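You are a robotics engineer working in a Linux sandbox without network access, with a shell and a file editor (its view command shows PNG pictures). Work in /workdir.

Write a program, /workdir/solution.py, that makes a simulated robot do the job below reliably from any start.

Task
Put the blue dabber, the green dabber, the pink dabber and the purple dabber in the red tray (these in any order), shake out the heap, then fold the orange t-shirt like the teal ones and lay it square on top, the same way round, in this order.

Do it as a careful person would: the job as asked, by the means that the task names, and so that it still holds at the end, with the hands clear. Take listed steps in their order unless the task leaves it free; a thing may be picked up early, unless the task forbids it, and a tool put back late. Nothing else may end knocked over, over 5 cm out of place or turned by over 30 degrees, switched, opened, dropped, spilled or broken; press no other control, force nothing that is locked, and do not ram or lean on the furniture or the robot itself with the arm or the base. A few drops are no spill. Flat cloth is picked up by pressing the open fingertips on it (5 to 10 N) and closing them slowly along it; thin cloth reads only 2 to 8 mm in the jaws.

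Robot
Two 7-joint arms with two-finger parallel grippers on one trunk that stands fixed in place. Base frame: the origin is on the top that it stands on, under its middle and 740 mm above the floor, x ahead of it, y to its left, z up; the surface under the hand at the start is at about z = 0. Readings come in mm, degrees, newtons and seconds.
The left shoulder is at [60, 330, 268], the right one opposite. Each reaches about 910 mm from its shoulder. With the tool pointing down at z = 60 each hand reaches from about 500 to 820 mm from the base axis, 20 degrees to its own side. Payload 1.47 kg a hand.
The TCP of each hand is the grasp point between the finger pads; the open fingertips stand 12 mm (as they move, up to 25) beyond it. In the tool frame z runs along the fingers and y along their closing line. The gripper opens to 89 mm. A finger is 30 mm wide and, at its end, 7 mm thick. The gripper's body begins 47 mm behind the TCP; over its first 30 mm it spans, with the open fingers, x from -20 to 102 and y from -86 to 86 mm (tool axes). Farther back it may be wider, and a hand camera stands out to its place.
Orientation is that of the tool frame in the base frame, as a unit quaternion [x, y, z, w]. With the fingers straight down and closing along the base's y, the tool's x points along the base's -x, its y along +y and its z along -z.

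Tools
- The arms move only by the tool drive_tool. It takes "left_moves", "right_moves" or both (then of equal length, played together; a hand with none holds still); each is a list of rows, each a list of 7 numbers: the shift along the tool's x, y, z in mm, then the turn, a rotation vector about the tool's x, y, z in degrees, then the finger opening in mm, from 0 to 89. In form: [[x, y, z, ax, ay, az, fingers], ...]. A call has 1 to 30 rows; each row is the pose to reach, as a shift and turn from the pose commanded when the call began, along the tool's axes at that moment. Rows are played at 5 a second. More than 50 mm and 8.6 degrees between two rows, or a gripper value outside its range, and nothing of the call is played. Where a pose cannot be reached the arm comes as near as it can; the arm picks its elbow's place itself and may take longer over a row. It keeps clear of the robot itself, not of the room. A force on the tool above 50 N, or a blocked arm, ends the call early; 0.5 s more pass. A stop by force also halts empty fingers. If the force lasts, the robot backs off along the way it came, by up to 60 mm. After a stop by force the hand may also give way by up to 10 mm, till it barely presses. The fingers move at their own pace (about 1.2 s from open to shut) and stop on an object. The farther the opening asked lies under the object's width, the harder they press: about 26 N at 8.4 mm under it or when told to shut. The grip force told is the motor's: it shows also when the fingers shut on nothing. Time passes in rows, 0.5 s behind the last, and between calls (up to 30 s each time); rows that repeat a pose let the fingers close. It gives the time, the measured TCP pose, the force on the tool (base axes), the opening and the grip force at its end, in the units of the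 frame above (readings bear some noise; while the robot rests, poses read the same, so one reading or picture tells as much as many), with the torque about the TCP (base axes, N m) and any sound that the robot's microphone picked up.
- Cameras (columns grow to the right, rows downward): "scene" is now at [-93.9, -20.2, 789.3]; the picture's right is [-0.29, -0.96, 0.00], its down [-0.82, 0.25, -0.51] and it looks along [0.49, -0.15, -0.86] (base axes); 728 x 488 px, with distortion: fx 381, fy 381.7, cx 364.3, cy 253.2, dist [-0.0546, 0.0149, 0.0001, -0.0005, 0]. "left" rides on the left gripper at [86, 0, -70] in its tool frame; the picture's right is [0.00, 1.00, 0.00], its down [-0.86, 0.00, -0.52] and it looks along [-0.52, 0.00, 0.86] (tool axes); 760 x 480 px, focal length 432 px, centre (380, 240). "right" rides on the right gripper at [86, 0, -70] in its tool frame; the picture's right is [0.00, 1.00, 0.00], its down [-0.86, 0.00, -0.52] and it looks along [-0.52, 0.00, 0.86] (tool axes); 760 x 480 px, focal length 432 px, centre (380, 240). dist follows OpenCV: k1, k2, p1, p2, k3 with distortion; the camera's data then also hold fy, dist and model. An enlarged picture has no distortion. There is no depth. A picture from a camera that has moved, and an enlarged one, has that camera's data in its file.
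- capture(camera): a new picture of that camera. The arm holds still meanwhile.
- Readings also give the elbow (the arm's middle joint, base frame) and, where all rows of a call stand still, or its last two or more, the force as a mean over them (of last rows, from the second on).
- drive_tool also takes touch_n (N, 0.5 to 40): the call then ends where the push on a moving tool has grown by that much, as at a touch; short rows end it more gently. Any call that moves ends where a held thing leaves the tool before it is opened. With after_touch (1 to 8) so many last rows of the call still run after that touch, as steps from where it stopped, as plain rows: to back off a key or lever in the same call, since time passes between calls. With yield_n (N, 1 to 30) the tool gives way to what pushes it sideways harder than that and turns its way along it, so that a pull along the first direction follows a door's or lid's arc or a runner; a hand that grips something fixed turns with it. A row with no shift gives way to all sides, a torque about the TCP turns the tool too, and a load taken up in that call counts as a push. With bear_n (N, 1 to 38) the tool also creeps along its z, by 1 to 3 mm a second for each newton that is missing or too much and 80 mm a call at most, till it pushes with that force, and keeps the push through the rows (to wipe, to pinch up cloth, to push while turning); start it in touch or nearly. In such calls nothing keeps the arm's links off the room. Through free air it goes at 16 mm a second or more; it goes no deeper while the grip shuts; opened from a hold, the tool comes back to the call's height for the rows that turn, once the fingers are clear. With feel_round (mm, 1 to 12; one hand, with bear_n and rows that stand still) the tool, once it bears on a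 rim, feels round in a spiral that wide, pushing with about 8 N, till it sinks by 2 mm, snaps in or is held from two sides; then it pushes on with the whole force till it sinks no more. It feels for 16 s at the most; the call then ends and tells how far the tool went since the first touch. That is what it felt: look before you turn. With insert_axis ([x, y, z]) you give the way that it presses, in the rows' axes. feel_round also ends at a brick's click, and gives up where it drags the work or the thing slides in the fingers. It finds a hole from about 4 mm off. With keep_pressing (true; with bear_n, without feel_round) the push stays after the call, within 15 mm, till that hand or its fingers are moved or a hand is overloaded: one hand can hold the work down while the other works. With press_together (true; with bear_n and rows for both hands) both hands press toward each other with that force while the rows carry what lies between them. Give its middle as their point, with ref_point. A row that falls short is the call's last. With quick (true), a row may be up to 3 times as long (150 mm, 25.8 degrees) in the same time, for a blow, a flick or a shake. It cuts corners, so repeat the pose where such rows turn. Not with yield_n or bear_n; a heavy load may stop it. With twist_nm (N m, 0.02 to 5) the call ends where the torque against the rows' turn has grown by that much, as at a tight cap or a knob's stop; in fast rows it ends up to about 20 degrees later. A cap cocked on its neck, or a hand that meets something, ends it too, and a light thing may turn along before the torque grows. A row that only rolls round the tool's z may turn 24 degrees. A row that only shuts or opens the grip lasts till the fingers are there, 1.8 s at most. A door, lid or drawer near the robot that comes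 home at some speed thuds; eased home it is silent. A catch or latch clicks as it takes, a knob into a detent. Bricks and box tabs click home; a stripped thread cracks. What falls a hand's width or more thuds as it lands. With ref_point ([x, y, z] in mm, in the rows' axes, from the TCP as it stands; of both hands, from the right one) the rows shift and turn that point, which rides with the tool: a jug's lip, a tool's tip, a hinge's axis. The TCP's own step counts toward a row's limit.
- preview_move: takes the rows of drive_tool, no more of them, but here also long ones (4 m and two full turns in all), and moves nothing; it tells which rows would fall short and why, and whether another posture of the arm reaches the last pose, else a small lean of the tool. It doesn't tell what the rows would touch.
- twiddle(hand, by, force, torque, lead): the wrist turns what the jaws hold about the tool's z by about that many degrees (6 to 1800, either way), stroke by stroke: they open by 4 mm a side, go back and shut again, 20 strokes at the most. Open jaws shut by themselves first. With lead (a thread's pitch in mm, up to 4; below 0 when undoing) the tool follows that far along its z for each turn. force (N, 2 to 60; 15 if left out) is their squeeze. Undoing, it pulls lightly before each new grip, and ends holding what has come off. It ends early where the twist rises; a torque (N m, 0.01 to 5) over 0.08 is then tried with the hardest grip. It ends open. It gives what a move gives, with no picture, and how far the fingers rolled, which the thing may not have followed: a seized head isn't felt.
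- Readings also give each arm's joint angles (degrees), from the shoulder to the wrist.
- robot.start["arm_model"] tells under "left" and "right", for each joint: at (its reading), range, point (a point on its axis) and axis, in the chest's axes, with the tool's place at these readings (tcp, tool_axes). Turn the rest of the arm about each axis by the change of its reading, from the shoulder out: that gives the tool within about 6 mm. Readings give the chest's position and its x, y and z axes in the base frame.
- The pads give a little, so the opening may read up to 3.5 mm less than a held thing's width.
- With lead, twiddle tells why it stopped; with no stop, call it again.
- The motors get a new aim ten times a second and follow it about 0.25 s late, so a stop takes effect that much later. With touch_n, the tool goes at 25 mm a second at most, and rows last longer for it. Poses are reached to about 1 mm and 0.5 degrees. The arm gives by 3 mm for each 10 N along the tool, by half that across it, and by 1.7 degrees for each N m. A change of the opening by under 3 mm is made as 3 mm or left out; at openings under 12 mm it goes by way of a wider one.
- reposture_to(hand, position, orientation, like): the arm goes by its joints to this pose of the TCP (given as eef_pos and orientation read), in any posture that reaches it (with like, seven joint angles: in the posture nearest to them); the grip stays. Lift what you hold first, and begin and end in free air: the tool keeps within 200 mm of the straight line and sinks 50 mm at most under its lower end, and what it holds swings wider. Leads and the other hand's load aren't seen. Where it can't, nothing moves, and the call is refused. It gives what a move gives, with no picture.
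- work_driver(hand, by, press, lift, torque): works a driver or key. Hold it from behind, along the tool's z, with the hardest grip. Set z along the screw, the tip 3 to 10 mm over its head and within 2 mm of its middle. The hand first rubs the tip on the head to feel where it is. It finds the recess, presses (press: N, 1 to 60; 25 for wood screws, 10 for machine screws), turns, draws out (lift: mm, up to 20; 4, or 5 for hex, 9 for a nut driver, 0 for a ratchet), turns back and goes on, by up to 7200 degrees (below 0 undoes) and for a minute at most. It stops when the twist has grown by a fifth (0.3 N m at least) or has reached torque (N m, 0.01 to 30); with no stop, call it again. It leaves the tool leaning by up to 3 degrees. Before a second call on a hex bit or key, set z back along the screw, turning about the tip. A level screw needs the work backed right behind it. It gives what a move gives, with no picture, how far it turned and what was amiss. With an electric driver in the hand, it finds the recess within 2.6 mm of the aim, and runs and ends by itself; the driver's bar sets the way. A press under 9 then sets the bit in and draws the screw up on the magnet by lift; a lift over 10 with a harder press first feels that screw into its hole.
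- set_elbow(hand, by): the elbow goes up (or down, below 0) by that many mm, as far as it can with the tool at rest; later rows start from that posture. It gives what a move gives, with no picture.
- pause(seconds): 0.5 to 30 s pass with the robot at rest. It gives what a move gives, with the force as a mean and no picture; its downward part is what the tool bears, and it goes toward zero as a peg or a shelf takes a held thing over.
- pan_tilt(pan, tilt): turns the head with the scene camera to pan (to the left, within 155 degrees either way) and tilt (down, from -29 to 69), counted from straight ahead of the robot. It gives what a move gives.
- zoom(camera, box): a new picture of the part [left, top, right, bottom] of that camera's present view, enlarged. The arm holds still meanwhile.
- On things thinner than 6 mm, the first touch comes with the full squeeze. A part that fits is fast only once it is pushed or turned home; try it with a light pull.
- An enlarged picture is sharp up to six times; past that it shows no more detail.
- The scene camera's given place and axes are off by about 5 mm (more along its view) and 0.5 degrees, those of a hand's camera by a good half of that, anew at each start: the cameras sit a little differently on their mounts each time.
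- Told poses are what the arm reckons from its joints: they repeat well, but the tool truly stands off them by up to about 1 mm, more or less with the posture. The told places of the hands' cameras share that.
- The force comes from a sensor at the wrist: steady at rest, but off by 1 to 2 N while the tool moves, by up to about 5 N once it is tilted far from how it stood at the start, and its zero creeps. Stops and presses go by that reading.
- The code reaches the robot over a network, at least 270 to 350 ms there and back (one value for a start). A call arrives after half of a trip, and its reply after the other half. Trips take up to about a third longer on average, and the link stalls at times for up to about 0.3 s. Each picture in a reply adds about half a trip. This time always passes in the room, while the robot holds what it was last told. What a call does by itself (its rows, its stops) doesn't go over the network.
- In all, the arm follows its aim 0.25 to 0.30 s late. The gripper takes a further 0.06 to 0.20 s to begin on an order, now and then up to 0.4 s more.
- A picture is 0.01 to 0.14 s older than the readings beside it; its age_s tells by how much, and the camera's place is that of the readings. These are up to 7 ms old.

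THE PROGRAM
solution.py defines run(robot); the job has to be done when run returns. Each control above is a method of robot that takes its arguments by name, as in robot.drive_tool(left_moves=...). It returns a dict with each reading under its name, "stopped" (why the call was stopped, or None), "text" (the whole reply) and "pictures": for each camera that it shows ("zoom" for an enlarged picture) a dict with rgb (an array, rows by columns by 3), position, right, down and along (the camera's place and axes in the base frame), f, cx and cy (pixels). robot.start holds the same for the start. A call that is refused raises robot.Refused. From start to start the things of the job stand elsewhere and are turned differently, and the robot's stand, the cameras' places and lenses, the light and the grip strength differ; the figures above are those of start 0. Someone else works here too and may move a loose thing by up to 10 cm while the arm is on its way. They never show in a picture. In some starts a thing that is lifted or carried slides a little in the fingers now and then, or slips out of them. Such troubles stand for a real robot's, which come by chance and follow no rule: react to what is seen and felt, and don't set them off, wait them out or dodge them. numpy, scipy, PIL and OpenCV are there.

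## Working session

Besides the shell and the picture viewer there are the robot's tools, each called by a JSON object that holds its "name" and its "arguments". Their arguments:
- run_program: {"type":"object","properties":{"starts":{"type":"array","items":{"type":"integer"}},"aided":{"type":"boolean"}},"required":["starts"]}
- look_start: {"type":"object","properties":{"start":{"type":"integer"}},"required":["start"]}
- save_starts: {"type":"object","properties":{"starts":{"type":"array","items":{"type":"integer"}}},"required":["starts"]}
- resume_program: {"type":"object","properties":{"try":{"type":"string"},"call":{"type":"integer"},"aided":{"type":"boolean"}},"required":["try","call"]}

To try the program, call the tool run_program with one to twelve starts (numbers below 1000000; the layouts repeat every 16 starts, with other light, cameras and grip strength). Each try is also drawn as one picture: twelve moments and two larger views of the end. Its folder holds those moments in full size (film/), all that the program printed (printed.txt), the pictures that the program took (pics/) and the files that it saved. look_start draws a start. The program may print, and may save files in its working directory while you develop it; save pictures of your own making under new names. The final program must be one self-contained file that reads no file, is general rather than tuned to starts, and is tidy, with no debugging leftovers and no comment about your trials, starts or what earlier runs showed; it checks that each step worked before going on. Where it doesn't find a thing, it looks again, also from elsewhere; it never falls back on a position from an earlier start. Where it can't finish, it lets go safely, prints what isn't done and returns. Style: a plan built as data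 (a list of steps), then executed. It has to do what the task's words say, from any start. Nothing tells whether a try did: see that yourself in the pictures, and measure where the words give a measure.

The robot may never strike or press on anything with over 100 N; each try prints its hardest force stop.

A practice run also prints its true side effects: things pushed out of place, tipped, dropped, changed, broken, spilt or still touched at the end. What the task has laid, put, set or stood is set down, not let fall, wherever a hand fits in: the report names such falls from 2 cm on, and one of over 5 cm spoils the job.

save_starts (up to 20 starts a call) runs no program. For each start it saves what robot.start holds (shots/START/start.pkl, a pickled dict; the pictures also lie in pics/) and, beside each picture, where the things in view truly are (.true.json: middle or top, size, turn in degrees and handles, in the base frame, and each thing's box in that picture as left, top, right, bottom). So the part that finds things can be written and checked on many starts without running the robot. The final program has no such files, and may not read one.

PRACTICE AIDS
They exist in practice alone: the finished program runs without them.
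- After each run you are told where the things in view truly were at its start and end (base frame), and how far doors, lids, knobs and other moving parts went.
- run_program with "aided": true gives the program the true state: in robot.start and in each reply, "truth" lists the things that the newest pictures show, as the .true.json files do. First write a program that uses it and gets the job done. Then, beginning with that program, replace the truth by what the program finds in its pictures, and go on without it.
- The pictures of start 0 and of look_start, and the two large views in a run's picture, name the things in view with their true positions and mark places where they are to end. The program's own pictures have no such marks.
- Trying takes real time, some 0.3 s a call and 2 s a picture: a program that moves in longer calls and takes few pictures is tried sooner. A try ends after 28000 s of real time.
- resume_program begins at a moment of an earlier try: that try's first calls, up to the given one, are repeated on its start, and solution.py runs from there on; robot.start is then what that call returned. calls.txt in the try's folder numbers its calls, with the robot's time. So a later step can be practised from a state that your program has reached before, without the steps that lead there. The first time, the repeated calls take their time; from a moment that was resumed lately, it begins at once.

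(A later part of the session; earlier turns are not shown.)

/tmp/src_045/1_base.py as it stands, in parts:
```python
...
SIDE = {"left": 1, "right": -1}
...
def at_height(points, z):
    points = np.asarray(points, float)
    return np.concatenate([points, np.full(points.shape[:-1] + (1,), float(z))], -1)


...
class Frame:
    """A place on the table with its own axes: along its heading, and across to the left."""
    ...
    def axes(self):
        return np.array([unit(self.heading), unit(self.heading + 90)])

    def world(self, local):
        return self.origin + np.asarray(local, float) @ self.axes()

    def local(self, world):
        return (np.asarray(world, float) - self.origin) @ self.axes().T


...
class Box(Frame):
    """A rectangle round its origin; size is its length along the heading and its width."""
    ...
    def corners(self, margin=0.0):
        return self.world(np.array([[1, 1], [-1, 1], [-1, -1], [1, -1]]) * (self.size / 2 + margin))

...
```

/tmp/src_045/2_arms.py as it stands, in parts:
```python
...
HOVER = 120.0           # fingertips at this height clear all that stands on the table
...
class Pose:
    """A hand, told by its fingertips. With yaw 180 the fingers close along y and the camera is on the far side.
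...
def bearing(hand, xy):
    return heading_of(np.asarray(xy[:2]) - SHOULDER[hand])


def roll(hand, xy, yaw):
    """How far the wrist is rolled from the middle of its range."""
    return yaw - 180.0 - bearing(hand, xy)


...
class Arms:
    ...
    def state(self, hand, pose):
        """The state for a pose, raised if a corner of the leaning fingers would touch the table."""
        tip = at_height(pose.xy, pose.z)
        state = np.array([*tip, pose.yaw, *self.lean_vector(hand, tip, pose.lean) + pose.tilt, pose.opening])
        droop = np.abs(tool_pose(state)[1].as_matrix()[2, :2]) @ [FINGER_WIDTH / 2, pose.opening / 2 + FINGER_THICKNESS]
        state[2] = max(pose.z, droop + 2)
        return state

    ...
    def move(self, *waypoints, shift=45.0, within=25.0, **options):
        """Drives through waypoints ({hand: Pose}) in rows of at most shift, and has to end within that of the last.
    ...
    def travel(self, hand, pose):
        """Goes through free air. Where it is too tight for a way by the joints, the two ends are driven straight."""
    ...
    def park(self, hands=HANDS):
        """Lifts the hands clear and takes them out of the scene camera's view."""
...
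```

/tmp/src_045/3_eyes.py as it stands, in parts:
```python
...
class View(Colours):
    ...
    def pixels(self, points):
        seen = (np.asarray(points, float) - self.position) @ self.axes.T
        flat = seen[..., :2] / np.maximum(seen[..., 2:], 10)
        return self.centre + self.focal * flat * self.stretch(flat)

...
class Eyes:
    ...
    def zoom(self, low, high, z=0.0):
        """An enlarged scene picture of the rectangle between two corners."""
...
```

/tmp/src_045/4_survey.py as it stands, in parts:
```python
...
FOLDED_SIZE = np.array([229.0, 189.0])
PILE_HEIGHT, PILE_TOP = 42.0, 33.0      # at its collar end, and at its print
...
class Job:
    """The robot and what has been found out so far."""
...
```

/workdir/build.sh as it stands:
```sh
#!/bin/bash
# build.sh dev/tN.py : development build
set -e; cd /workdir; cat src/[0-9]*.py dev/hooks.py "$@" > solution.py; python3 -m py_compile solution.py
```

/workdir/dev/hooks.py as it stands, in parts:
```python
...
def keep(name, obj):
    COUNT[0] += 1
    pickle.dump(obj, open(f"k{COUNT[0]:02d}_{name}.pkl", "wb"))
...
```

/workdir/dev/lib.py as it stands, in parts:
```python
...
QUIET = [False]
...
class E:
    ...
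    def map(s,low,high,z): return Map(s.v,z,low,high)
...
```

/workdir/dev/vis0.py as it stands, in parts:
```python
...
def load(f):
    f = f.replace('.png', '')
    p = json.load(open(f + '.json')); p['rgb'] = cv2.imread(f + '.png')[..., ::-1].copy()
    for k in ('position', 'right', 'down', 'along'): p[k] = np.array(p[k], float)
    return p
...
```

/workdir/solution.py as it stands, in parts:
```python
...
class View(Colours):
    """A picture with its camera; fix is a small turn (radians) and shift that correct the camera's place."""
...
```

```bash
cd /workdir && cat src/1_base.py src/2_arms.py
```

```text
"""Put four dabbers in the red tray, shake out the orange t-shirt, fold it and lay it on the teal pile.

Lengths are in mm, angles in degrees, places in the base frame. A heading is an angle about the vertical,
counted from straight ahead. The job is the list PLAN at the end of the file; run() works through it.
"""
from contextlib import suppress
from dataclasses import dataclass, replace
from itertools import combinations, product
from typing import Callable

import cv2
import numpy as np
from scipy import ndimage
from scipy.optimize import least_squares
from scipy.spatial.transform import Rotation

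HANDS = ("left", "right")
SIDE = {"left": 1, "right": -1}


class Setback(Exception):
    """Something did not work; the step may be tried again."""


class Disorder(Setback):
    """The shirt does not lie as a step needs it, so the work has to be taken up again further back."""


def unit(heading):
    return np.array([np.cos(np.radians(heading)), np.sin(np.radians(heading))])


def heading_of(vector):
    return float(np.degrees(np.arctan2(vector[1], vector[0])))


def wrap(angle):
    return (angle + 180.0) % 360.0 - 180.0


def norm(vector):
    return float(np.linalg.norm(vector))


def at_height(points, z):
    points = np.asarray(points, float)
    return np.concatenate([points, np.full(points.shape[:-1] + (1,), float(z))], -1)


@dataclass
class Frame:
    """A place on the table with its own axes: along its heading, and across to the left."""
    origin: np.ndarray
    heading: float

    def axes(self):
        return np.array([unit(self.heading), unit(self.heading + 90)])

    def world(self, local):
        return self.origin + np.asarray(local, float) @ self.axes()

    def local(self, world):
        return (np.asarray(world, float) - self.origin) @ self.axes().T


@dataclass
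class Box(Frame):
    """A rectangle round its origin; size is its length along the heading and its width."""
    size: np.ndarray
    height: float = 0.0

    def corners(self, margin=0.0):
        return self.world(np.array([[1, 1], [-1, 1], [-1, -1], [1, -1]]) * (self.size / 2 + margin))

    def distance(self, points):
        """How far points lie outside it; below 0 inside."""
        over = np.abs(self.local(points)) - self.size / 2
        return np.linalg.norm(np.maximum(over, 0), axis=-1) + np.minimum(over.max(-1), 0)


# ---------------------------------------------------------------------------------------------- arms

SHOULDER = {hand: np.array([60.0, 330.0 * side]) for hand, side in SIDE.items()}
SHOULDER_Z = 268.0
REST = {hand: np.array([430.0, 380.0 * side]) for hand, side in SIDE.items()}
REST_Z = 270.0
UPPER_ARM, FOREARM = 297.7, 351.2
WRIST_OFFSET, WRIST_TO_TIP = 76.0, 272.0
TIP = 25.0              # the nearly shut fingertips stand this far beyond the TCP
FINGER_WIDTH, FINGER_THICKNESS = 30.0, 7.0
ELBOW_ROOM = 130.0      # kept between an elbow joint and a wall
HOVER = 120.0           # fingertips at this height clear all that stands on the table
FINGERS_DOWN = Rotation.from_quat([0, 1, 0, 0])


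@dataclass
class Pose:
    """A hand, told by its fingertips. With yaw 180 the fingers close along y and the camera is on the far side.

    lean tips the fingers away from the shoulder; left out, it is the least that the arm needs there.
    tilt tips them further, by so many degrees toward x and y.
    """
    xy: np.ndarray
    z: float
    yaw: float
    opening: float = 0.0
    lean: float = None
    tilt: tuple = (0.0, 0.0)


def bearing(hand, xy):
    return heading_of(np.asarray(xy[:2]) - SHOULDER[hand])


def roll(hand, xy, yaw):
    """How far the wrist is rolled from the middle of its range."""
    return yaw - 180.0 - bearing(hand, xy)


def easiest_half_turns(hand, stations):
    """The half turns to add to the yaws of these (xy, yaw) so that the wrist rolls least."""
    return min((-360, -180, 0, 180, 360), key=lambda add: max(abs(roll(hand, xy, yaw + add)) for xy, yaw in stations))


def arm_triangle(hand, tip, lean):
    """For an arm in its upright plane: the wrist's reach and distance, and the upper arm's elevation (radians)."""
    lean = np.radians(lean)
    reach = norm(tip[:2] - SHOULDER[hand]) - WRIST_TO_TIP * np.sin(lean) - WRIST_OFFSET * np.cos(lean)
    rise = tip[2] - SHOULDER_Z + WRIST_TO_TIP * np.cos(lean) - WRIST_OFFSET * np.sin(lean)
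    distance = np.hypot(reach, rise)
    cosine = (UPPER_ARM ** 2 + distance ** 2 - FOREARM ** 2) / (2 * UPPER_ARM * distance)
    return reach, distance, np.arctan2(rise, reach) + np.arccos(np.clip(cosine, -1, 1))


def tool_pose(state):
    """The TCP and its rotation for a state [tip x, y, z, yaw, lean toward x, lean toward y, opening]."""
    turn = (Rotation.from_rotvec([state[5], -state[4], 0], degrees=True)
            * Rotation.from_euler("z", state[3], degrees=True) * FINGERS_DOWN)
    return state[:3] - turn.apply([0, 0, TIP]), turn


class Arms:
    """Moves the hands through poses, leaning them so that the arms reach and the elbows stay off the walls."""

    def __init__(self, robot):
        self.robot = robot
        self.reading = robot.start
        self.back_wall = min(self.reading[hand + "_elbow"][0] for hand in HANDS) - ELBOW_ROOM
        self.side_wall = SHOULDER["left"][1] + 2 * ELBOW_ROOM
        self.aim = {hand: self.measured(hand, self.width(hand)) for hand in HANDS}

    def width(self, hand):
        return self.reading[hand + "_gripper_width"]

    def tip(self, hand):
        return self.aim[hand][:3].copy()

    def pose(self, hand, **changes):
        state = self.aim[hand]
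        return Pose(**{"xy": state[:2].copy(), "z": state[2], "yaw": state[3], "opening": state[6], **changes})

    def measured(self, hand, opening):
        turn = Rotation.from_quat(self.reading[hand + "_orientation"])
        fingers = turn.apply([0, 0, 1])
        tip = np.array(self.reading[hand + "_eef_pos"]) + TIP * fingers
        lean = unit(heading_of(fingers)) * np.degrees(np.arctan2(norm(fingers[:2]), -fingers[2]))
        upright = Rotation.from_rotvec([-lean[1], lean[0], 0], degrees=True) * turn
        rolled = wrap(roll(hand, tip, heading_of(upright.apply([0, 1, 0])) - 90))
        return np.array([*tip, rolled + 180 + bearing(hand, tip), *lean, opening])

    def least_lean(self, hand, tip):
        leans = np.arange(-45, 65, 0.25)
        reach, distance, elevation = arm_triangle(hand, tip, leans)
        behind = -1.1 * UPPER_ARM * np.cos(elevation)       # in any direction, for the arm swings its elbow freely
        room = min(SHOULDER[hand][0] - self.back_wall, self.side_wall - SHOULDER[hand][1]) - ELBOW_ROOM
        excess = [distance - 622, 146 - distance, 120 - reach, behind - room]
        high = np.clip((tip[2] - 280) / 100, 0, 1)
        other_arm = SHOULDER[hand] * [1, -1] + [110 * high, 0]      # it slopes up from its shoulder to its elbow
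        crowded = max(290 - norm(tip[:2] - other_arm), 0) * np.clip((tip[2] - 130) / 130, 0, 1)
        wished = min(0.3 * crowded, 30 + 12 * high)                 # keeps the wrist off it
        return leans[np.argmin(10 * np.maximum(excess, 0).sum(0) + np.abs(leans - wished))]

    def lean_vector(self, hand, tip, lean=None):
        return unit(bearing(hand, tip)) * (self.least_lean(hand, tip) if lean is None else lean)

    def state(self, hand, pose):
        """The state for a pose, raised if a corner of the leaning fingers would touch the table."""
        tip = at_height(pose.xy, pose.z)
        state = np.array([*tip, pose.yaw, *self.lean_vector(hand, tip, pose.lean) + pose.tilt, pose.opening])
        droop = np.abs(tool_pose(state)[1].as_matrix()[2, :2]) @ [FINGER_WIDTH / 2, pose.opening / 2 + FINGER_THICKNESS]
        state[2] = max(pose.z, droop + 2)
        return state

    def between(self, hand, first, last, count):
        """count states from first to last; on the way the lean follows what the arm needs."""
        states = np.linspace(first, last, count + 1)
        needed = np.array([self.lean_vector(hand, state[:3]) for state in states])
        states[:, 4:6] += needed - np.linspace(needed[0], needed[-1], count + 1)
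        return states

    def leg(self, start, goal, shift, turn):
        """Rows for all hands from one waypoint to the next, none longer than shift and turn."""
        count = 1
        while True:
            states = {hand: self.between(hand, start[hand], goal[hand], count) for hand in goal}
            longest = 0.0
            for rows in states.values():
                tools = [tool_pose(state) for state in rows]
                for (p, r), (q, s) in zip(tools, tools[1:]):
                    longest = max(longest, norm(q - p) / shift, np.degrees((r.inv() * s).magnitude()) / turn)
            if longest <= 1.001 or count >= 60:
                return {hand: list(rows[1:]) for hand, rows in states.items()}
            count = max(count + 1, int(count * longest))

    def move(self, *waypoints, shift=45.0, within=25.0, **options):
        """Drives through waypoints ({hand: Pose}) in rows of at most shift, and has to end within that of the last.

        Tells whether a touch ended it.
        """
        quick = shift > 50
        now = {hand: self.aim[hand] for hand in HANDS if any(hand in way for way in waypoints)}
        rows = {hand: [] for hand in now}
        for way in waypoints:
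            goal = {hand: self.state(hand, way[hand]) if hand in way else now[hand] for hand in now}
            for hand, states in self.leg(now, goal, shift, 20.0 if quick else 8.0).items():
                rows[hand] += states
            now = goal
        if quick:
            options["quick"] = True
        count = len(next(iter(rows.values())))
        return any(self.play({hand: states[i:i + 30] for hand, states in rows.items()}, within, options)
                   for i in range(0, count, 30))

    def play(self, rows, within, options):
        moves = {}
        for hand, states in rows.items():
            origin, turn = tool_pose(self.aim[hand])
            moves[hand + "_moves"] = [
                np.r_[turn.inv().apply(p - origin), (turn.inv() * r).as_rotvec(degrees=True), state[6]].tolist()
                for state, (p, r) in zip(states, map(tool_pose, states))]
        self.reading = self.robot.drive_tool(**moves, **options)
        stopped = self.reading["stopped"]
        off = 0.0
        for hand, states in rows.items():
            measured = self.measured(hand, states[-1][6])
            miss = norm(measured[:3] - states[-1][:3])
            cut_short = stopped or (miss > 7 and norm(self.reading[hand + "_contact_force"]) < 8)
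            self.aim[hand] = measured if cut_short or "bear_n" in options else states[-1]
            off = max(off, miss)
        touched = bool(stopped) and "touch_n" in options and "as much as was asked" in stopped
        if not touched and (stopped or (off > within and "bear_n" not in options)):
            raise Setback(stopped or "a hand fell short of its pose")
        return touched

    def raise_elbows(self):
        """An elbow that has drifted aside in a swing would drift on toward the walls."""
        for hand in HANDS:
            drift, (x, y, _) = abs(self.reading[hand + "_joint angles"][2]), self.reading[hand + "_elbow"]
            if drift > 6 and min(x - self.back_wall, self.side_wall - y) < ELBOW_ROOM + 40:
                self.reposture(hand, self.pose(hand))
            elif drift > 18:
                self.reading = self.robot.set_elbow(hand=hand, by=200)

    def reposture(self, hand, pose):
        """Goes by the joints and arrives with the elbow upright. Tells whether there was a way."""
        state = self.state(hand, pose)
        lean = state[4:6] @ unit(bearing(hand, state))
        _, distance, elevation = arm_triangle(hand, state[:3], lean)
        cosine = (UPPER_ARM ** 2 + FOREARM ** 2 - distance ** 2) / (2 * UPPER_ARM * FOREARM)
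        shoulder = 79.8 - np.degrees(elevation)
        elbow = 202.9 - np.degrees(np.arccos(np.clip(cosine, -1, 1)))
        like = [-SIDE[hand] * bearing(hand, state), shoulder, 0, elbow, 0, 180 - shoulder - elbow - lean,
                SIDE[hand] * roll(hand, state, pose.yaw)]
        position, turn = tool_pose(state)
        try:
            self.reading = self.robot.reposture_to(hand=hand, position=position.tolist(),
                                                   orientation=turn.as_quat().tolist(), like=[float(q) for q in like])
        except self.robot.Refused:
            return False
        state[6] = self.aim[hand][6]
        self.aim[hand] = self.measured(hand, state[6]) if self.reading["stopped"] else state
        if self.reading["stopped"]:
            raise Setback(self.reading["stopped"])
        return True

    def travel(self, hand, pose):
        """Goes through free air. Where it is too tight for a way by the joints, the two ends are driven straight."""
        def eased(xy, distance):
            return xy + (REST[hand] - xy) * distance / max(norm(REST[hand] - xy), distance)

        if self.reposture(hand, pose):
            return
        for distance in (35, 70, 105):
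            self.move({hand: self.pose(hand, xy=eased(self.tip(hand)[:2], 35))})
            if self.reposture(hand, replace(pose, xy=eased(np.asarray(pose.xy), distance))):
                self.move({hand: replace(pose, opening=self.aim[hand][6])})
                return
        raise Setback(f"the {hand} arm finds no way")

    def park(self, hands=HANDS):
        """Lifts the hands clear and takes them out of the scene camera's view."""
        low = {hand: self.pose(hand, z=HOVER) for hand in hands if self.tip(hand)[2] < HOVER - 10}
        if low:
            self.move(low)
        rest = {hand: Pose(REST[hand], REST_Z, 180) for hand in sorted(hands, key=lambda hand: -self.tip(hand)[0])
                if norm(self.tip(hand) - at_height(REST[hand], REST_Z)) > 5}
        hemmed_in = [hand for hand in rest if not self.reposture(hand, rest[hand])]
        for hand in reversed(hemmed_in):
            try:
                self.travel(hand, rest[hand])
            except Setback:
                self.move({hand: replace(rest[hand], opening=self.aim[hand][6])})
```

```bash
cd /workdir && cmp solution.py /tmp/solution_045.py && echo same; cat dev/hooks.py dev/t3.py; cat dev/lib.py; cat dev/piles.txt; grep -n "PILE_HEIGHT =\|FOLDED_SIZE =" src/*.py; sed -n '/^class Job/,/^def /p' src/*.py
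```

```text
same


# ---- development hooks
import os, time, pickle, traceback
np.set_printoptions(suppress=True, precision=1, linewidth=220)
T0 = time.time()
LOG = open("log.txt", "w")
START = int(os.getcwd().split("start")[-1].split("_")[0])
def note(*x):
    print("   ", " ".join(" ".join(str(v) for v in x).split()), file=LOG, flush=True)
COUNT = [0]
def draw(name, m, mask=None, lines=(), dots=(), text=""):
    im = np.ascontiguousarray(m.rgb[..., ::-1])
    if mask is not None:
        cs, _ = cv2.findContours(mask.astype(np.uint8), cv2.RETR_LIST, cv2.CHAIN_APPROX_NONE)
        cv2.drawContours(im, cs, -1, (0, 160, 0), 1)
    for l in lines:
        cv2.polylines(im, [np.round((m.high - np.array(l))[:, ::-1]).astype(np.int32)], True, (255, 0, 0), 1)
    for d in dots:
        cv2.circle(im, tuple(int(v) for v in (m.high - d)[::-1]), 4, (255, 0, 255), -1)
    cv2.putText(im, text, (3, im.shape[0] - 8), 0, 0.6, (0, 0, 0), 2)
    COUNT[0] += 1
    cv2.imwrite(f"d{COUNT[0]:02d}_{name}.png", im)
def keep(name, obj):
    COUNT[0] += 1
    pickle.dump(obj, open(f"k{COUNT[0]:02d}_{name}.pkl", "wb"))
class Spy:
    def __init__(self, robot):
        self.r, self.start, self.Refused, self.n = robot, robot.start, robot.Refused, 0
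        self.truth = robot.start.get("truth")
        self.seen = None
    def __getattr__(self, name):
        def call(**kw):
            self.n += 1
            try:
                r = getattr(self.r, name)(**kw)
            except self.Refused as e:
                print(f"#{self.n} {name} REFUSED {e}", file=LOG, flush=True); raise
            who = [f.name for f in traceback.extract_stack()[:-1] if f.name not in ("move", "play", "<genexpr>", "travel")][-1]
            s = f"#{self.n} {name[:5]} {who}"
            if "left_eef_pos" in r:
                s += f" t={r['time']:.0f}/{time.time() - T0:.0f}"
                for h in HANDS:
                    if h + "_moves" in kw or kw.get("hand") == h:
                        q = r[h + "_joint angles"]
                        s += f" |{h[0]} {np.round(r[h + '_eef_pos']).astype(int).tolist()} w{r[h + '_gripper_width']} F{np.round(r[h + '_contact_force']).astype(int).tolist()} e{np.round(r[h + '_elbow'][:2]).astype(int).tolist()} j{q[2]:.0f},{q[6]:.0f}".replace(", ", ",")
                s += " " + " / ".join(l[:190] for l in r["text"].split("\n") if not l.startswith(("time", "left_", "right_", "chest", "head pan", "left joints allow", "right joints allow", "hardest press", "stops so far")) and "as much as was asked" not in l)
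                if r["stopped"] and "as much as" in r["stopped"]: s += " touch"
            if name not in ("zoom", "capture"): print(s, file=LOG, flush=True)
            if r.get("truth"):
                self.truth = r["truth"]
                for t in r["truth"]:
                    if "orange" in t["name"] and name == "zoom":
                        s = f"truth {np.array(t['own_corners'], int).tolist()} neck {t['neck']} open {t['lies_open']} top {t['top_z']} mid {t['centre']} corners {np.array(t['corners'], int)[:, :2].tolist()}"
                        if s != self.seen: note(s)
                        self.seen = s
            return r
        return call

ROUNDS = 8
FRESH_STARTS = 1
FORCED = 1
def report(job):
    for t in job.arms.robot.truth or []:
        if "orange" in t["name"]: note("T", job.pile.local(np.array(t["corners"])[:, :2]).round(), "neck", job.pile.local(t["neck"][:2]).round(), t["neck"][2], "own", job.pile.local(np.array(t["own_corners"])[:, :2]).round(), t["top_z"])
def run(robot):
    robot = Spy(robot)
    job = Job(robot)
    for s in PLAN[7:]: s.tries = 2
    for s in PLAN[:2]: attempt(job, s)
    keep("fix", (job.eyes.fix, job.far_edge))
    execute(job, PLAN[2:])
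    job.eyes.zoom(job.pile.origin - 150, job.pile.origin + 150, 50); report(job)
# loads the src modules for offline tests
import glob, json, os, sys, cv2, numpy as np
sys.path.insert(0, '/workdir/dev')
for f in sorted(glob.glob('/workdir/src/[0-9]*.py')):
    exec(compile(open(f).read(), f, 'exec'))
from vis0 import load, save, top
np.set_printoptions(suppress=True, precision=1, linewidth=220)
QUIET = [False]
def note(*x):
    if not QUIET[0]: print("   ", *x)
DRAWN = []
def draw(name, m, mask=None, lines=(), dots=(), text=""):
    im = np.ascontiguousarray(m.rgb[..., ::-1])
    if mask is not None:
        cs, _ = cv2.findContours(mask.astype(np.uint8), cv2.RETR_LIST, cv2.CHAIN_APPROX_NONE)
        cv2.drawContours(im, cs, -1, (0, 160, 0), 1)
    for l in lines:
        cv2.polylines(im, [np.round((m.high - np.array(l))[:, ::-1]).astype(np.int32)], True, (255, 0, 0), 1)
    for k, d in enumerate(dots):
        cv2.circle(im, tuple(int(v) for v in (m.high - d)[::-1]), 4, (255, 0, 255) if k else (0, 0, 0), -1)
    cv2.putText(im, text, (3, im.shape[0] - 8), 0, 0.6, (0, 0, 0), 2)
    DRAWN.append(im)
def sheet(name, cols, w, ims=None):
    ims = [cv2.resize(i, (w, int(i.shape[0] * w / i.shape[1])), interpolation=cv2.INTER_AREA) for i in (ims or DRAWN)]
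    h = max(i.shape[0] for i in ims); rows = (len(ims) + cols - 1) // cols
    S = np.zeros((rows * h, cols * w, 3), np.uint8)
    for k, im in enumerate(ims): S[(k // cols) * h:(k // cols) * h + im.shape[0], (k % cols) * w:(k % cols + 1) * w] = im
    cv2.imwrite(f'/workdir/pics/{name}.png', S); DRAWN.clear()
def truth(n):
    out = {}
    for f in glob.glob(f'/workdir/shots/{n % 16}/pics/*.true.json'):
        for o in json.load(open(f))['things']: out[o['name']] = o
    return out
import pickle
PILES={0:(365,315,118),1:(332,339,80),2:(381,364,62),3:(475,351,69),4:(369,358,62),5:(349,259,102),6:(448,339,116),7:(381,295,89),8:(436,324,74),9:(402,303,69),12:(433,380,67),14:(442,321,91)}
def run_views(d, kind='zoom'):
    fix, fe = pickle.load(open(glob.glob(f'/workdir/runs/{d}/k*_fix.pkl')[0],'rb'))
    return [(f, fix, fe) for f in sorted(glob.glob(f'/workdir/runs/{d}/pics/*{kind}.png'))]
class E:
    def __init__(s,v): s.v=v
    def map(s,low,high,z): return Map(s.v,z,low,high)
def shirt_views(d):
    """see_shirt pictures of a run (arms parked): first of each pair with the same window"""
    last=-9
    for f,fix,fe in run_views(d):
        p=load(f); v=View(p,fix)
        c=v.on_plane(np.array(v.hue.shape[::-1])/2,0); w=norm(v.on_plane([0,244],0)-v.on_plane([727,244],0))
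        if abs(c[1])<30 and w>650:
            try: cl=Cloth(E(v),(30,-340),(fe+30,340))
            except Setback: continue
            white=(cl.map.saturation<0.2)[60:-200,150:-150].mean()+cl.map.black()[60:-200,150:-150].mean()
            if white<0.04 or len(cl.points)>130000: yield f,cl
10 406 333 97
11 490 364 84
13 466 313 91
15 439 258 75
src/4_survey.py:6:FOLDED_SIZE = np.array([229.0, 189.0])
class Job:
    """The robot and what has been found out so far."""

    def __init__(self, robot):
        self.arms, self.eyes = Arms(robot), Eyes(robot)
        self.far_edge = None
        self.tray = self.palette = self.pile = None
        self.stowed = {}        # colour: place of each dabber that is in the tray
        self.slipped = set()    # the dabbers that fell and have not been taken up again
        self.lifts = 0          # of the unfolded shirt
        self.let_go_at = []     # where the hands last let go of it
        self.tried = []         # the pairs of places where they have since tried to take it
        self.heading = 0.0      # of the flat shirt, from its hem to its collar


def table_edge(view, axis, span, across):
```

```bash
cd /workdir && sed -n '/^def pinch/,/^def /p' src/6_cloth.py; sed -n '/^class Cloth/,/^def /p' src/6_cloth.py; for n in 360009 330004 420003; do echo $n; tail -n 10 runs/045_start$n/calls.txt | tr '\n' '|'; echo; done; ls runs/045_start410007/pics | tail -5
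```

```text
def pinch(job, cloth, grips, z=6, force=7, hover=HOVER, thickness=2.2):
    """Presses the open fingertips on the cloth and closes them slowly along it; a hand that misses bites deeper."""
    arms = job.arms

    def poses(height, shut=0.0):
        return {hand: grip.pose(height, grip.opening * (1 - shut)) for hand, grip in grips.items()}

    for hand, pose in poses(hover).items():
        arms.travel(hand, pose)
    if cloth.has_moved(job.eyes):
        raise Setback("the shirt has been moved")
    arms.move(poses(hover), poses(hover), poses(z + 55), shift=35)
    for attempt in range(3):
        if attempt:
            arms.move(poses(z + 4), poses(z + 4), poses(z + 4), poses(z + 25))
            for grip in grips.values():
                grip.xy = grip.xy - 8 * unit(grip.outward)
            arms.move(poses(z + 25))
        level = z
        if arms.move(poses(z), touch_n=10):
            level = max(arms.tip(hand)[2] - grip.floor for hand, grip in grips.items())
            if level > z + 14:
                raise Setback("the fingers met something above the cloth")
        arms.move(*[poses(level, shut) for shut in (0, 0, 0, 0.17, 0.35, 0.52, 0.7, 1)], bear_n=min(force + 2 * attempt, 10))
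        grips = {hand: grip for hand, grip in grips.items() if arms.width(hand) < thickness}
        if not grips:
            return
    raise Setback("the fingers do not get hold of the cloth")
class Cloth:
    """The orange shirt as a map shows it."""

    def __init__(self, shown):
        self.map = shown
        tray = morph(morph(self.map.named("red"), cv2.MORPH_OPEN, 12), cv2.MORPH_DILATE, 4)
        self.orange = morph(self.map.orange() & ~tray, cv2.MORPH_OPEN, 2)
        printed = self.map.print_yellow() | self.map.named("blue")
        parts = blobs(morph(self.orange, cv2.MORPH_CLOSE, 3), 5000)
        if not parts:
            raise Setback("the orange t-shirt is not in view")
        hull = np.zeros(printed.shape, np.uint8)
        cv2.fillConvexPoly(hull, cv2.convexHull(np.argwhere(parts[0])[:, ::-1].astype(np.int32)), 1)
        self.mask = blobs(ndimage.binary_fill_holes(morph(parts[0] | printed & (hull > 0), cv2.MORPH_CLOSE, 3)))[0]
        self.points, self.outline = self.map.points(self.mask), self.map.outline(self.mask)
        self.middle = self.points.mean(0)
        self.shows_print = np.count_nonzero(self.map.named("blue") & self.mask) > 400
        self.whole = not (self.mask[[0, -1]].any() or self.mask[:, [0, -1]].any())

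    def covers(self, points):
        return self.map.sample(self.mask, points) > 0.5

    def edge(self, start, heading, breadth=10):
        """How far the cloth reaches from start along a heading, in the mean over a strip."""
        local = Frame(start, heading).local(self.points)
        reaches = [local[np.abs(local[:, 1] - across) < 1, 0].max(initial=0) for across in range(-breadth, breadth + 1, 2)]
        return float(np.median(reaches))

    def has_moved(self, eyes):
        """Arms in the way can only hide cloth, so it has moved if some shows where there was none."""
        now = eyes.map(self.map.low, self.map.high, self.map.z)
        fresh = now.orange() & ~now.black() & ~morph(self.mask | self.orange | self.map.named("red"), cv2.MORPH_DILATE, 6)
        note("fresh", np.count_nonzero(morph(fresh, cv2.MORPH_OPEN, 3)))  #DEV
        return np.count_nonzero(morph(fresh, cv2.MORPH_OPEN, 3)) > 500


def see_shirt(job, z=CLOTH_Z):
360009
193 356.5 s drive_tool|194 358.1 s drive_tool|195 360.8 s drive_tool|196 365.2 s reposture_to|197 368.1 s reposture_to|198 370.1 s drive_tool|199 370.3 s capture|200 375.0 s reposture_to|201 375.4 s zoom|202 376.0 s zoom|
330004
181 354.1 s drive_tool|182 355.8 s drive_tool|183 358.6 s drive_tool|184 363.2 s reposture_to|185 366.4 s reposture_to|186 368.1 s drive_tool|187 368.5 s capture|188 373.2 s reposture_to|189 373.7 s zoom|190 374.4 s zoom|
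420003
188 365.4 s drive_tool|189 367.1 s drive_tool|190 369.9 s drive_tool|191 374.3 s reposture_to|192 377.5 s reposture_to|193 379.3 s drive_tool|194 379.6 s capture|195 384.4 s reposture_to|196 384.8 s zoom|197 385.5 s zoom|
231_left.png
233_zoom.json
233_zoom.png
234_zoom.json
234_zoom.png
```

```bash
cd /workdir && grep -n "PILE_HEIGHT" src/4_survey.py | head -3; cat > dev/t5.py <<'E'

PILES={0:(365,315,118),1:(332,339,80),2:(381,364,62),3:(475,351,69),4:(369,358,62),5:(349,259,102),6:(448,339,116),7:(381,295,89),8:(436,324,74),9:(402,303,69),12:(433,380,67),14:(442,321,91),10:(406,333,97),11:(490,364,84),13:(466,313,91),15:(439,258,75)}
def report(job):
    for t in job.arms.robot.truth or []:
        if "orange" in t["name"]: print("T", job.pile.local(np.array(t["corners"])[:, :2]).round().tolist(), "neck", job.pile.local(t["neck"][:2]).round(), t["neck"][2], "top", t["top_z"])
def stereo(job, name):
    arms = job.arms; xy = job.pile.origin
    arms.park()
    job.eyes.zoom(xy - 140, xy + 140, 50); report(job)
    toward = bearing("left", xy); pics = []
    for k, aside in enumerate((-55, 55)):
        above = Pose(Frame(xy, toward).world([35, -29 + aside]), 260, toward + 340, 89, lean=-31)
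        if not k: arms.travel("left", above)
        arms.move({"left": above}, {"left": above})
        v = job.eyes.hand("left"); p = v.pixels(at_height(job.pile.corners(10), 55))
        box = [float(x) for x in (*np.maximum(p.min(0), 0), *np.minimum(p.max(0), [759, 479]))]
        pics.append(arms.robot.zoom(camera="left", box=box)["pictures"]["zoom"])
    keep(name, pics)
    arms.park()
def smooth(job, near=15, far=72, pull=22, force=2):
    arms = job.arms; pile = job.pile
    def poses(z, reach):
        result = {}
        for hand, side in SIDE.items():
            xy, yaw = pile.world([(near + reach) / 2, side * 55]), pile.heading + 180 + 90 * side
            yaw += np.clip(roll(hand, xy, yaw), -165, 165) - roll(hand, xy, yaw)
            result[hand] = Pose(xy, z, yaw, reach - near - 7)
        return result
    for hand, pose in poses(HOVER, far).items():
        arms.travel(hand, pose)
        print(hand, "lean", arms.state(hand, poses(55, far)[hand])[4:6] @ pile.axes().T)
    arms.move(poses(HOVER, far), poses(HOVER, far), poses(80, far), shift=25)
    arms.move(poses(PILE_HEIGHT + 14, far), touch_n=4)
    arms.move(*[poses(PILE_HEIGHT + 14, far + k * pull) for k in (0, 0, 0, 0.25, 0.5, 0.75, 1, 1)], bear_n=force)
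    job.eyes.zoom(pile.origin - 140, pile.origin + 140, 50)
    arms.move(poses(HOVER, far + pull), shift=15)
def run(robot):
    robot = Spy(robot)
    job = Job(robot)
    job.arms.back_wall = -200
    x, y, t = PILES[START % 16]
    job.pile = Box(np.array([x, y], float), t - 90, FOLDED_SIZE)
    stereo(job, "before")
    smooth(job)
    stereo(job, "after")
E
grep -n "back_wall\|side_wall" src/4_survey.py; ls -d runs/04[0-5]* | cut -c6-8 | uniq -c; ls -d runs/04[0-3]* | head
```

```text
7:PILE_HEIGHT, PILE_TOP = 42.0, 33.0      # at its collar end, and at its print
104:    return Box(frame.world([fold - FOLDED_SIZE[0] / 2, 0]), frame.heading, FOLDED_SIZE, PILE_HEIGHT)
116:    place = view.silhouette([np.vstack([at_height(pile.corners(12), z) for z in (0, PILE_HEIGHT)])])
46:    job.arms.back_wall = job.far_edge - TABLE_DEPTH
47:    job.arms.side_wall = table_edge(view, 1, (560, 950), (job.far_edge - 300, job.far_edge - 20))
126:    for look in (lambda: job.eyes.zoom((100, -100), (job.far_edge, job.arms.side_wall)), job.eyes.scene,
      1 040
      1 041
      1 042
      1 043
     12 044
     12 045
runs/040_start35007
runs/041_start35007
runs/042_start35007
runs/043_start35007
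```

```bash
cd /workdir && sed -n 36,50p src/4_survey.py; grep -n "TABLE_DEPTH =" src/*.py; sed -i 's/    job.arms.back_wall = -200/    job.arms.back_wall = -130/' dev/t5.py; ./build.sh dev/t5.py
```

```text
        raise Setback("the table's edge is not in view")
    return along[np.argmax(fall)]


def survey_room(job):
    """Finds the table's far edge, and the walls that stand at its back and left edges."""
    job.arms.park()
    job.eyes.face(0)
    view = job.eyes.scene()
    job.far_edge = table_edge(view, 0, (400, 850), (-400, 400))
    job.arms.back_wall = job.far_edge - TABLE_DEPTH
    job.arms.side_wall = table_edge(view, 1, (560, 950), (job.far_edge - 300, job.far_edge - 20))


def calibrate_scene_camera(job):
src/4_survey.py:5:TABLE_DEPTH = 850.0
```

{"name": "resume_program", "arguments": {"try": "045_start410007", "call": 194, "aided": true}}

```text
start 410007: the program crashed; ended at 384 s after 0 calls; force stops 0; side effects: none; picture: runs/046_start410007/film.png
truly, at the start (base frame, mm): dabber middle [543.0, -319.0, 31.0], turned -74.0 degrees; red tray top [259.0, -260.0, 4.0], turned 62.0 degrees; dabber middle [521.0, -242.0, 31.0], turned -74.0 degrees; dabber middle [474.0, -339.0, 31.0], turned -74.0 degrees; dabber middle [452.0, -262.0, 31.0], turned -74.0 degrees; orange t-shirt middle [355.0, 13.0, 33.0], its own corners (two of the hem, then the upper outer ends) [[281.0, 15.0, 2.0], [345.0, 20.0, 2.0], [396.0, -84.0, 1.0], [298.0, 91.0, 1.0]], the middle of its top edge [444.0, -4.0, 2.0], 20% lying open; white palette middle [497.0, -290.0, 5.0], turned 106.0 degrees; red tray middle [259.0, -260.0, 15.0], turned 62.0 degrees; folded teal t-shirt middle [381.0, 295.0, 31.0], turned 89.0 degrees; grey shirt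 tray middle [127.0, -553.0, 43.0], turned 89.0 degrees; folded teal t-shirt middle [371.0, 294.0, 10.0], turned 86.0 degrees
truly, at the end (base frame, mm): dabber middle [215.0, -281.0, 31.0], turned -57.0 degrees; red tray top [259.0, -260.0, 4.0], turned 62.0 degrees; dabber middle [265.0, -309.0, 31.0], turned -79.0 degrees; dabber middle [249.0, -216.0, 31.0], turned -41.0 degrees; dabber middle [302.0, -246.0, 31.0], turned -64.0 degrees; orange t-shirt middle [390.0, 290.0, 55.0], its own corners (two of the hem, then the upper outer ends) [[286.0, 247.0, 54.0], [290.0, 330.0, 51.0], [359.0, 343.0, 60.0], [337.0, 286.0, 48.0]], the middle of its top edge [275.0, 288.0, 55.0], 26% lying open; folded teal t-shirt middle [381.0, 295.0, 31.0], turned 89.0 degrees; folded teal t-shirt middle [371.0, 294.0, 10.0], turned 86.0 degrees; white palette middle [497.0, -290.0, 5.0], turned 106.0 degrees; red tray middle [259.0, -260.0, 15.0], turned 62.0 degrees; grey shirt tray middle [127.0, -553.0, 43.0], turned 89.0 degrees
Traceback (most recent call last):
  File "solution.py", line 1767, in run
    stereo(job, "before")
    ~~~~~~^^^^^^^^^^^^^^^
  File "solution.py", line 1733, in stereo
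    job.eyes.zoom(xy - 140, xy + 140, 50); report(job)
    ~~~~~~~~~~~~~^^^^^^^^^^^^^^^^^^^^^^^^
  File "solution.py", line 486, in zoom
    corners = self.whole.pixels(at_height(list(product(*zip(low, high))), z))
              ^^^^^^^^^^^^^^^^^
AttributeError: 'NoneType' object has no attribute 'pixels'
```

```bash
cd /workdir && cp /tmp/solution_045.py solution.py; cut -c1-220 runs/046*/log.txt | grep -v truth | tail -22
```

```text
(no output)
```

```bash
cd /workdir && sed -i 's/    job.arms.back_wall = -130/    survey_room(job)/' dev/t5.py; ./build.sh dev/t5.py
```

```text
(no output)
```

{"name": "resume_program", "arguments": {"try": "045_start410007", "call": 194, "aided": true}}

```text
start 410007: the program ran to its end; ended at 445 s after 33 calls; force stops 0; side effects: none; picture: runs/047_start410007/film.png
truly, at the start (base frame, mm): dabber middle [543.0, -319.0, 31.0], turned -74.0 degrees; red tray top [259.0, -260.0, 4.0], turned 62.0 degrees; dabber middle [521.0, -242.0, 31.0], turned -74.0 degrees; dabber middle [474.0, -339.0, 31.0], turned -74.0 degrees; dabber middle [452.0, -262.0, 31.0], turned -74.0 degrees; orange t-shirt middle [355.0, 13.0, 33.0], its own corners (two of the hem, then the upper outer ends) [[281.0, 15.0, 2.0], [345.0, 20.0, 2.0], [396.0, -84.0, 1.0], [298.0, 91.0, 1.0]], the middle of its top edge [444.0, -4.0, 2.0], 20% lying open; white palette middle [497.0, -290.0, 5.0], turned 106.0 degrees; red tray middle [259.0, -260.0, 15.0], turned 62.0 degrees; folded teal t-shirt middle [381.0, 295.0, 31.0], turned 89.0 degrees; grey shirt tray middle [127.0, -553.0, 43.0], turned 89.0 degrees; folded teal t-shirt middle [371.0, 294.0, 10.0], turned 86.0 degrees
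truly, at the end (base frame, mm): dabber middle [215.0, -281.0, 31.0], turned -57.0 degrees; red tray top [259.0, -260.0, 4.0], turned 62.0 degrees; dabber middle [265.0, -309.0, 31.0], turned -79.0 degrees; dabber middle [249.0, -216.0, 31.0], turned -41.0 degrees; dabber middle [302.0, -246.0, 31.0], turned -64.0 degrees; orange t-shirt middle [392.0, 290.0, 55.0], its own corners (two of the hem, then the upper outer ends) [[287.0, 247.0, 54.0], [291.0, 331.0, 51.0], [360.0, 343.0, 59.0], [338.0, 286.0, 48.0]], the middle of its top edge [277.0, 289.0, 55.0], 27% lying open; folded teal t-shirt middle [381.0, 295.0, 31.0], turned 89.0 degrees; folded teal t-shirt middle [371.0, 294.0, 10.0], turned 86.0 degrees; white palette middle [497.0, -290.0, 5.0], turned 106.0 degrees; red tray middle [259.0, -260.0, 15.0], turned 62.0 degrees; grey shirt tray middle [127.0, -553.0, 43.0], turned 89.0 degrees
T [[101.0, -86.0], [105.0, 85.0], [-89.0, 86.0], [-94.0, -94.0]] neck [-106.   -9.] 55.0 top 85.0
left lean [0. 0.]
right lean [0. 0.]
T [[108.0, -88.0], [110.0, 85.0], [-87.0, 88.0], [-94.0, -94.0]] neck [-104.   -8.] 55.0 top 85.0
```

```bash
cd /workdir && cp /tmp/solution_045.py solution.py; cut -c1-220 runs/047*/log.txt | grep -v truth | tail -22
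cat > dev/relief.py <<'E'
exec(open('/workdir/dev/lib.py').read())
QUIET[0] = True
for l in open('/workdir/dev/piles.txt'):
    k, *v = map(int, l.split()); PILES[k] = v
def relief(pics, pile, s=1.6):
    a, c = np.meshgrid(np.arange(135, -135, -1 / s), np.arange(115, -115, -1 / s), indexing='ij')
    W = pile.world(np.stack([a, c], -1)); vs = [View(p) for p in pics]
    gs = [np.log(v.rgb.astype(np.float32).mean(2) + 10) for v in vs]
    zs = np.arange(30, 90, 0.5); best = []
    B = lambda x, k: cv2.GaussianBlur(x, (0, 0), k * s)
    for z in zs:
        ims = []
        for v, g in zip(vs, gs):
            src = v.pixels(at_height(W, z)).astype(np.float32)
            im = cv2.remap(g, src[..., 0], src[..., 1], cv2.INTER_LINEAR); im = B(im, 0.5) - B(im, 2)
            ims.append(im / np.sqrt(B(im * im, 2) + 1e-6))
        best.append(B(ims[0] * ims[1], 3))
    best = np.array(best); Z = zs[best.argmax(0)]; Q = best.max(0)
    Z = ndimage.median_filter(Z, 7)
    src = vs[0].pixels(np.concatenate([W, Z[..., None]], -1)).astype(np.float32)
    src0 = vs[0].pixels(at_height(W, 54)).astype(np.float32)
    return a, c, Z, Q, cv2.remap(vs[0].rgb, src0[..., 0], src0[..., 1], cv2.INTER_CUBIC)
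cols = []
for r in sys.argv[1:]:
    for f in sorted(glob.glob(f'/workdir/runs/{r}.pkl')):
        n = int(f.split('start')[-1].split('/')[0]); x, y, t = PILES[n % 16]
        pile = Box(np.array([x, y], float), t - 90, FOLDED_SIZE)
        a, c, Z, Q, im = relief(pickle.load(open(f, 'rb')), pile)
        print(f[14:])
        for cc in (55, 0, -55):
            j = np.abs(c[0] - cc).argmin()
            print('  ', cc, [int(Z[np.abs(a[:, 0] - k).argmin(), j]) for k in range(-60, 111, 10)])
        col = cv2.applyColorMap(np.clip((Z - 38) / 40 * 255, 0, 255).astype(np.uint8), cv2.COLORMAP_TURBO); col[Q < 0.3] = 0
        cols.append(np.vstack([np.clip((im[..., ::-1] / 255.) ** 1.6 * 255, 0, 255).astype(np.uint8), col]))
cv2.imwrite('/workdir/pics/c.png', np.hstack(cols))
E
python3 dev/relief.py '047*/k*'
```

```text
#1 pan_t face t=385/4 
#5 repos reposture t=392/14 |l [419,204,281] w88.8 F[0,1,-1] e[146,300] j-0,173 
#6 drive stereo t=393/15 |l [419,204,281] w88.8 F[0,1,-1] e[146,300] j-0,173 
#9 drive stereo t=396/19 |l [432,316,282] w88.8 F[0,1,-1] e[143,323] j-8,155 
#12 repos reposture t=402/25 |l [430,379,295] w88.8 F[0,0,0] e[8,325] j-1,-7 
#13 repos reposture t=406/29 |l [426,350,145] w88.8 F[0,0,0] e[45,326] j3,85 
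#14 reposture_to REFUSED it found no way there; nothing moved
#15 drive smooth t=407/30 |r [430,-380,295] w51.5 F[0,0,0] e[8,-324] j-1,-8 
#16 repos reposture t=411/33 |r [424,204,145] w51.5 F[0,0,0] e[187,-143] j-0,147 
#17 drive smooth t=412/34 |r [424,239,145] w51.5 F[0,-1,0] e[195,-119] j0,148 
#18 drive smooth t=415/36 |l [425,349,105] w50.1 F[0,0,0] e[72,328] j3,85 |r [424,239,106] w51.5 F[0,-1,0] e[197,-115] j-0,148 
#19 drive smooth t=417/48 |l [425,350,82] w50.1 F[0,0,0] e[90,330] j3,86 |r [424,240,81] w48.7 F[0,-1,0] e[199,-111] j-0,148 
#20 drive smooth t=420/67 |l [436,349,76] w71.7 F[0,0,0] e[104,332] j3,86 |r [434,238,77] w72.0 F[0,0,0] e[205,-110] j-0,147 
#22 drive smooth t=422/83 |l [436,349,145] w71.7 F[0,0,0] e[54,326] j3,85 |r [434,239,144] w72.0 F[0,0,0] e[200,-116] j-0,148 
#23 repos reposture t=425/86 |l [430,380,295] w71.7 F[0,0,0] e[6,327] j-2,-7 
#24 repos reposture t=429/91 |r [430,-380,294] w72.0 F[0,0,0] e[6,-323] j-0,-8 
#26 repos reposture t=435/96 |l [419,203,282] w71.7 F[0,1,-1] e[146,300] j0,173 
#27 drive stereo t=436/98 |l [419,203,281] w88.8 F[0,1,-1] e[146,300] j0,173 
#30 drive stereo t=439/102 |l [431,316,282] w88.8 F[0,0,-1] e[142,324] j-8,155 
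#33 repos reposture t=445/108 |l [430,380,295] w88.8 F[0,0,0] e[7,325] j-1,-8 
047_start410007/k01_before.pkl
   55 [73, 73, 73, 73, 75, 75, 74, 72, 74, 74, 73, 70, 68, 66, 68, 71, 73, 59]
   0 [67, 73, 74, 78, 77, 74, 72, 70, 67, 71, 72, 73, 45, 70, 67, 68, 68, 60]
   -55 [83, 81, 78, 75, 73, 71, 71, 71, 72, 75, 76, 33, 71, 68, 68, 71, 70, 48]
047_start410007/k02_after.pkl
   55 [71, 71, 72, 71, 72, 71, 68, 66, 64, 65, 65, 65, 65, 64, 63, 65, 67, 67]
   0 [63, 70, 73, 76, 76, 74, 71, 69, 68, 68, 86, 65, 70, 68, 64, 64, 65, 63]
   -55 [81, 80, 77, 74, 69, 67, 64, 62, 62, 63, 63, 64, 63, 62, 71, 64, 65, 66]
```

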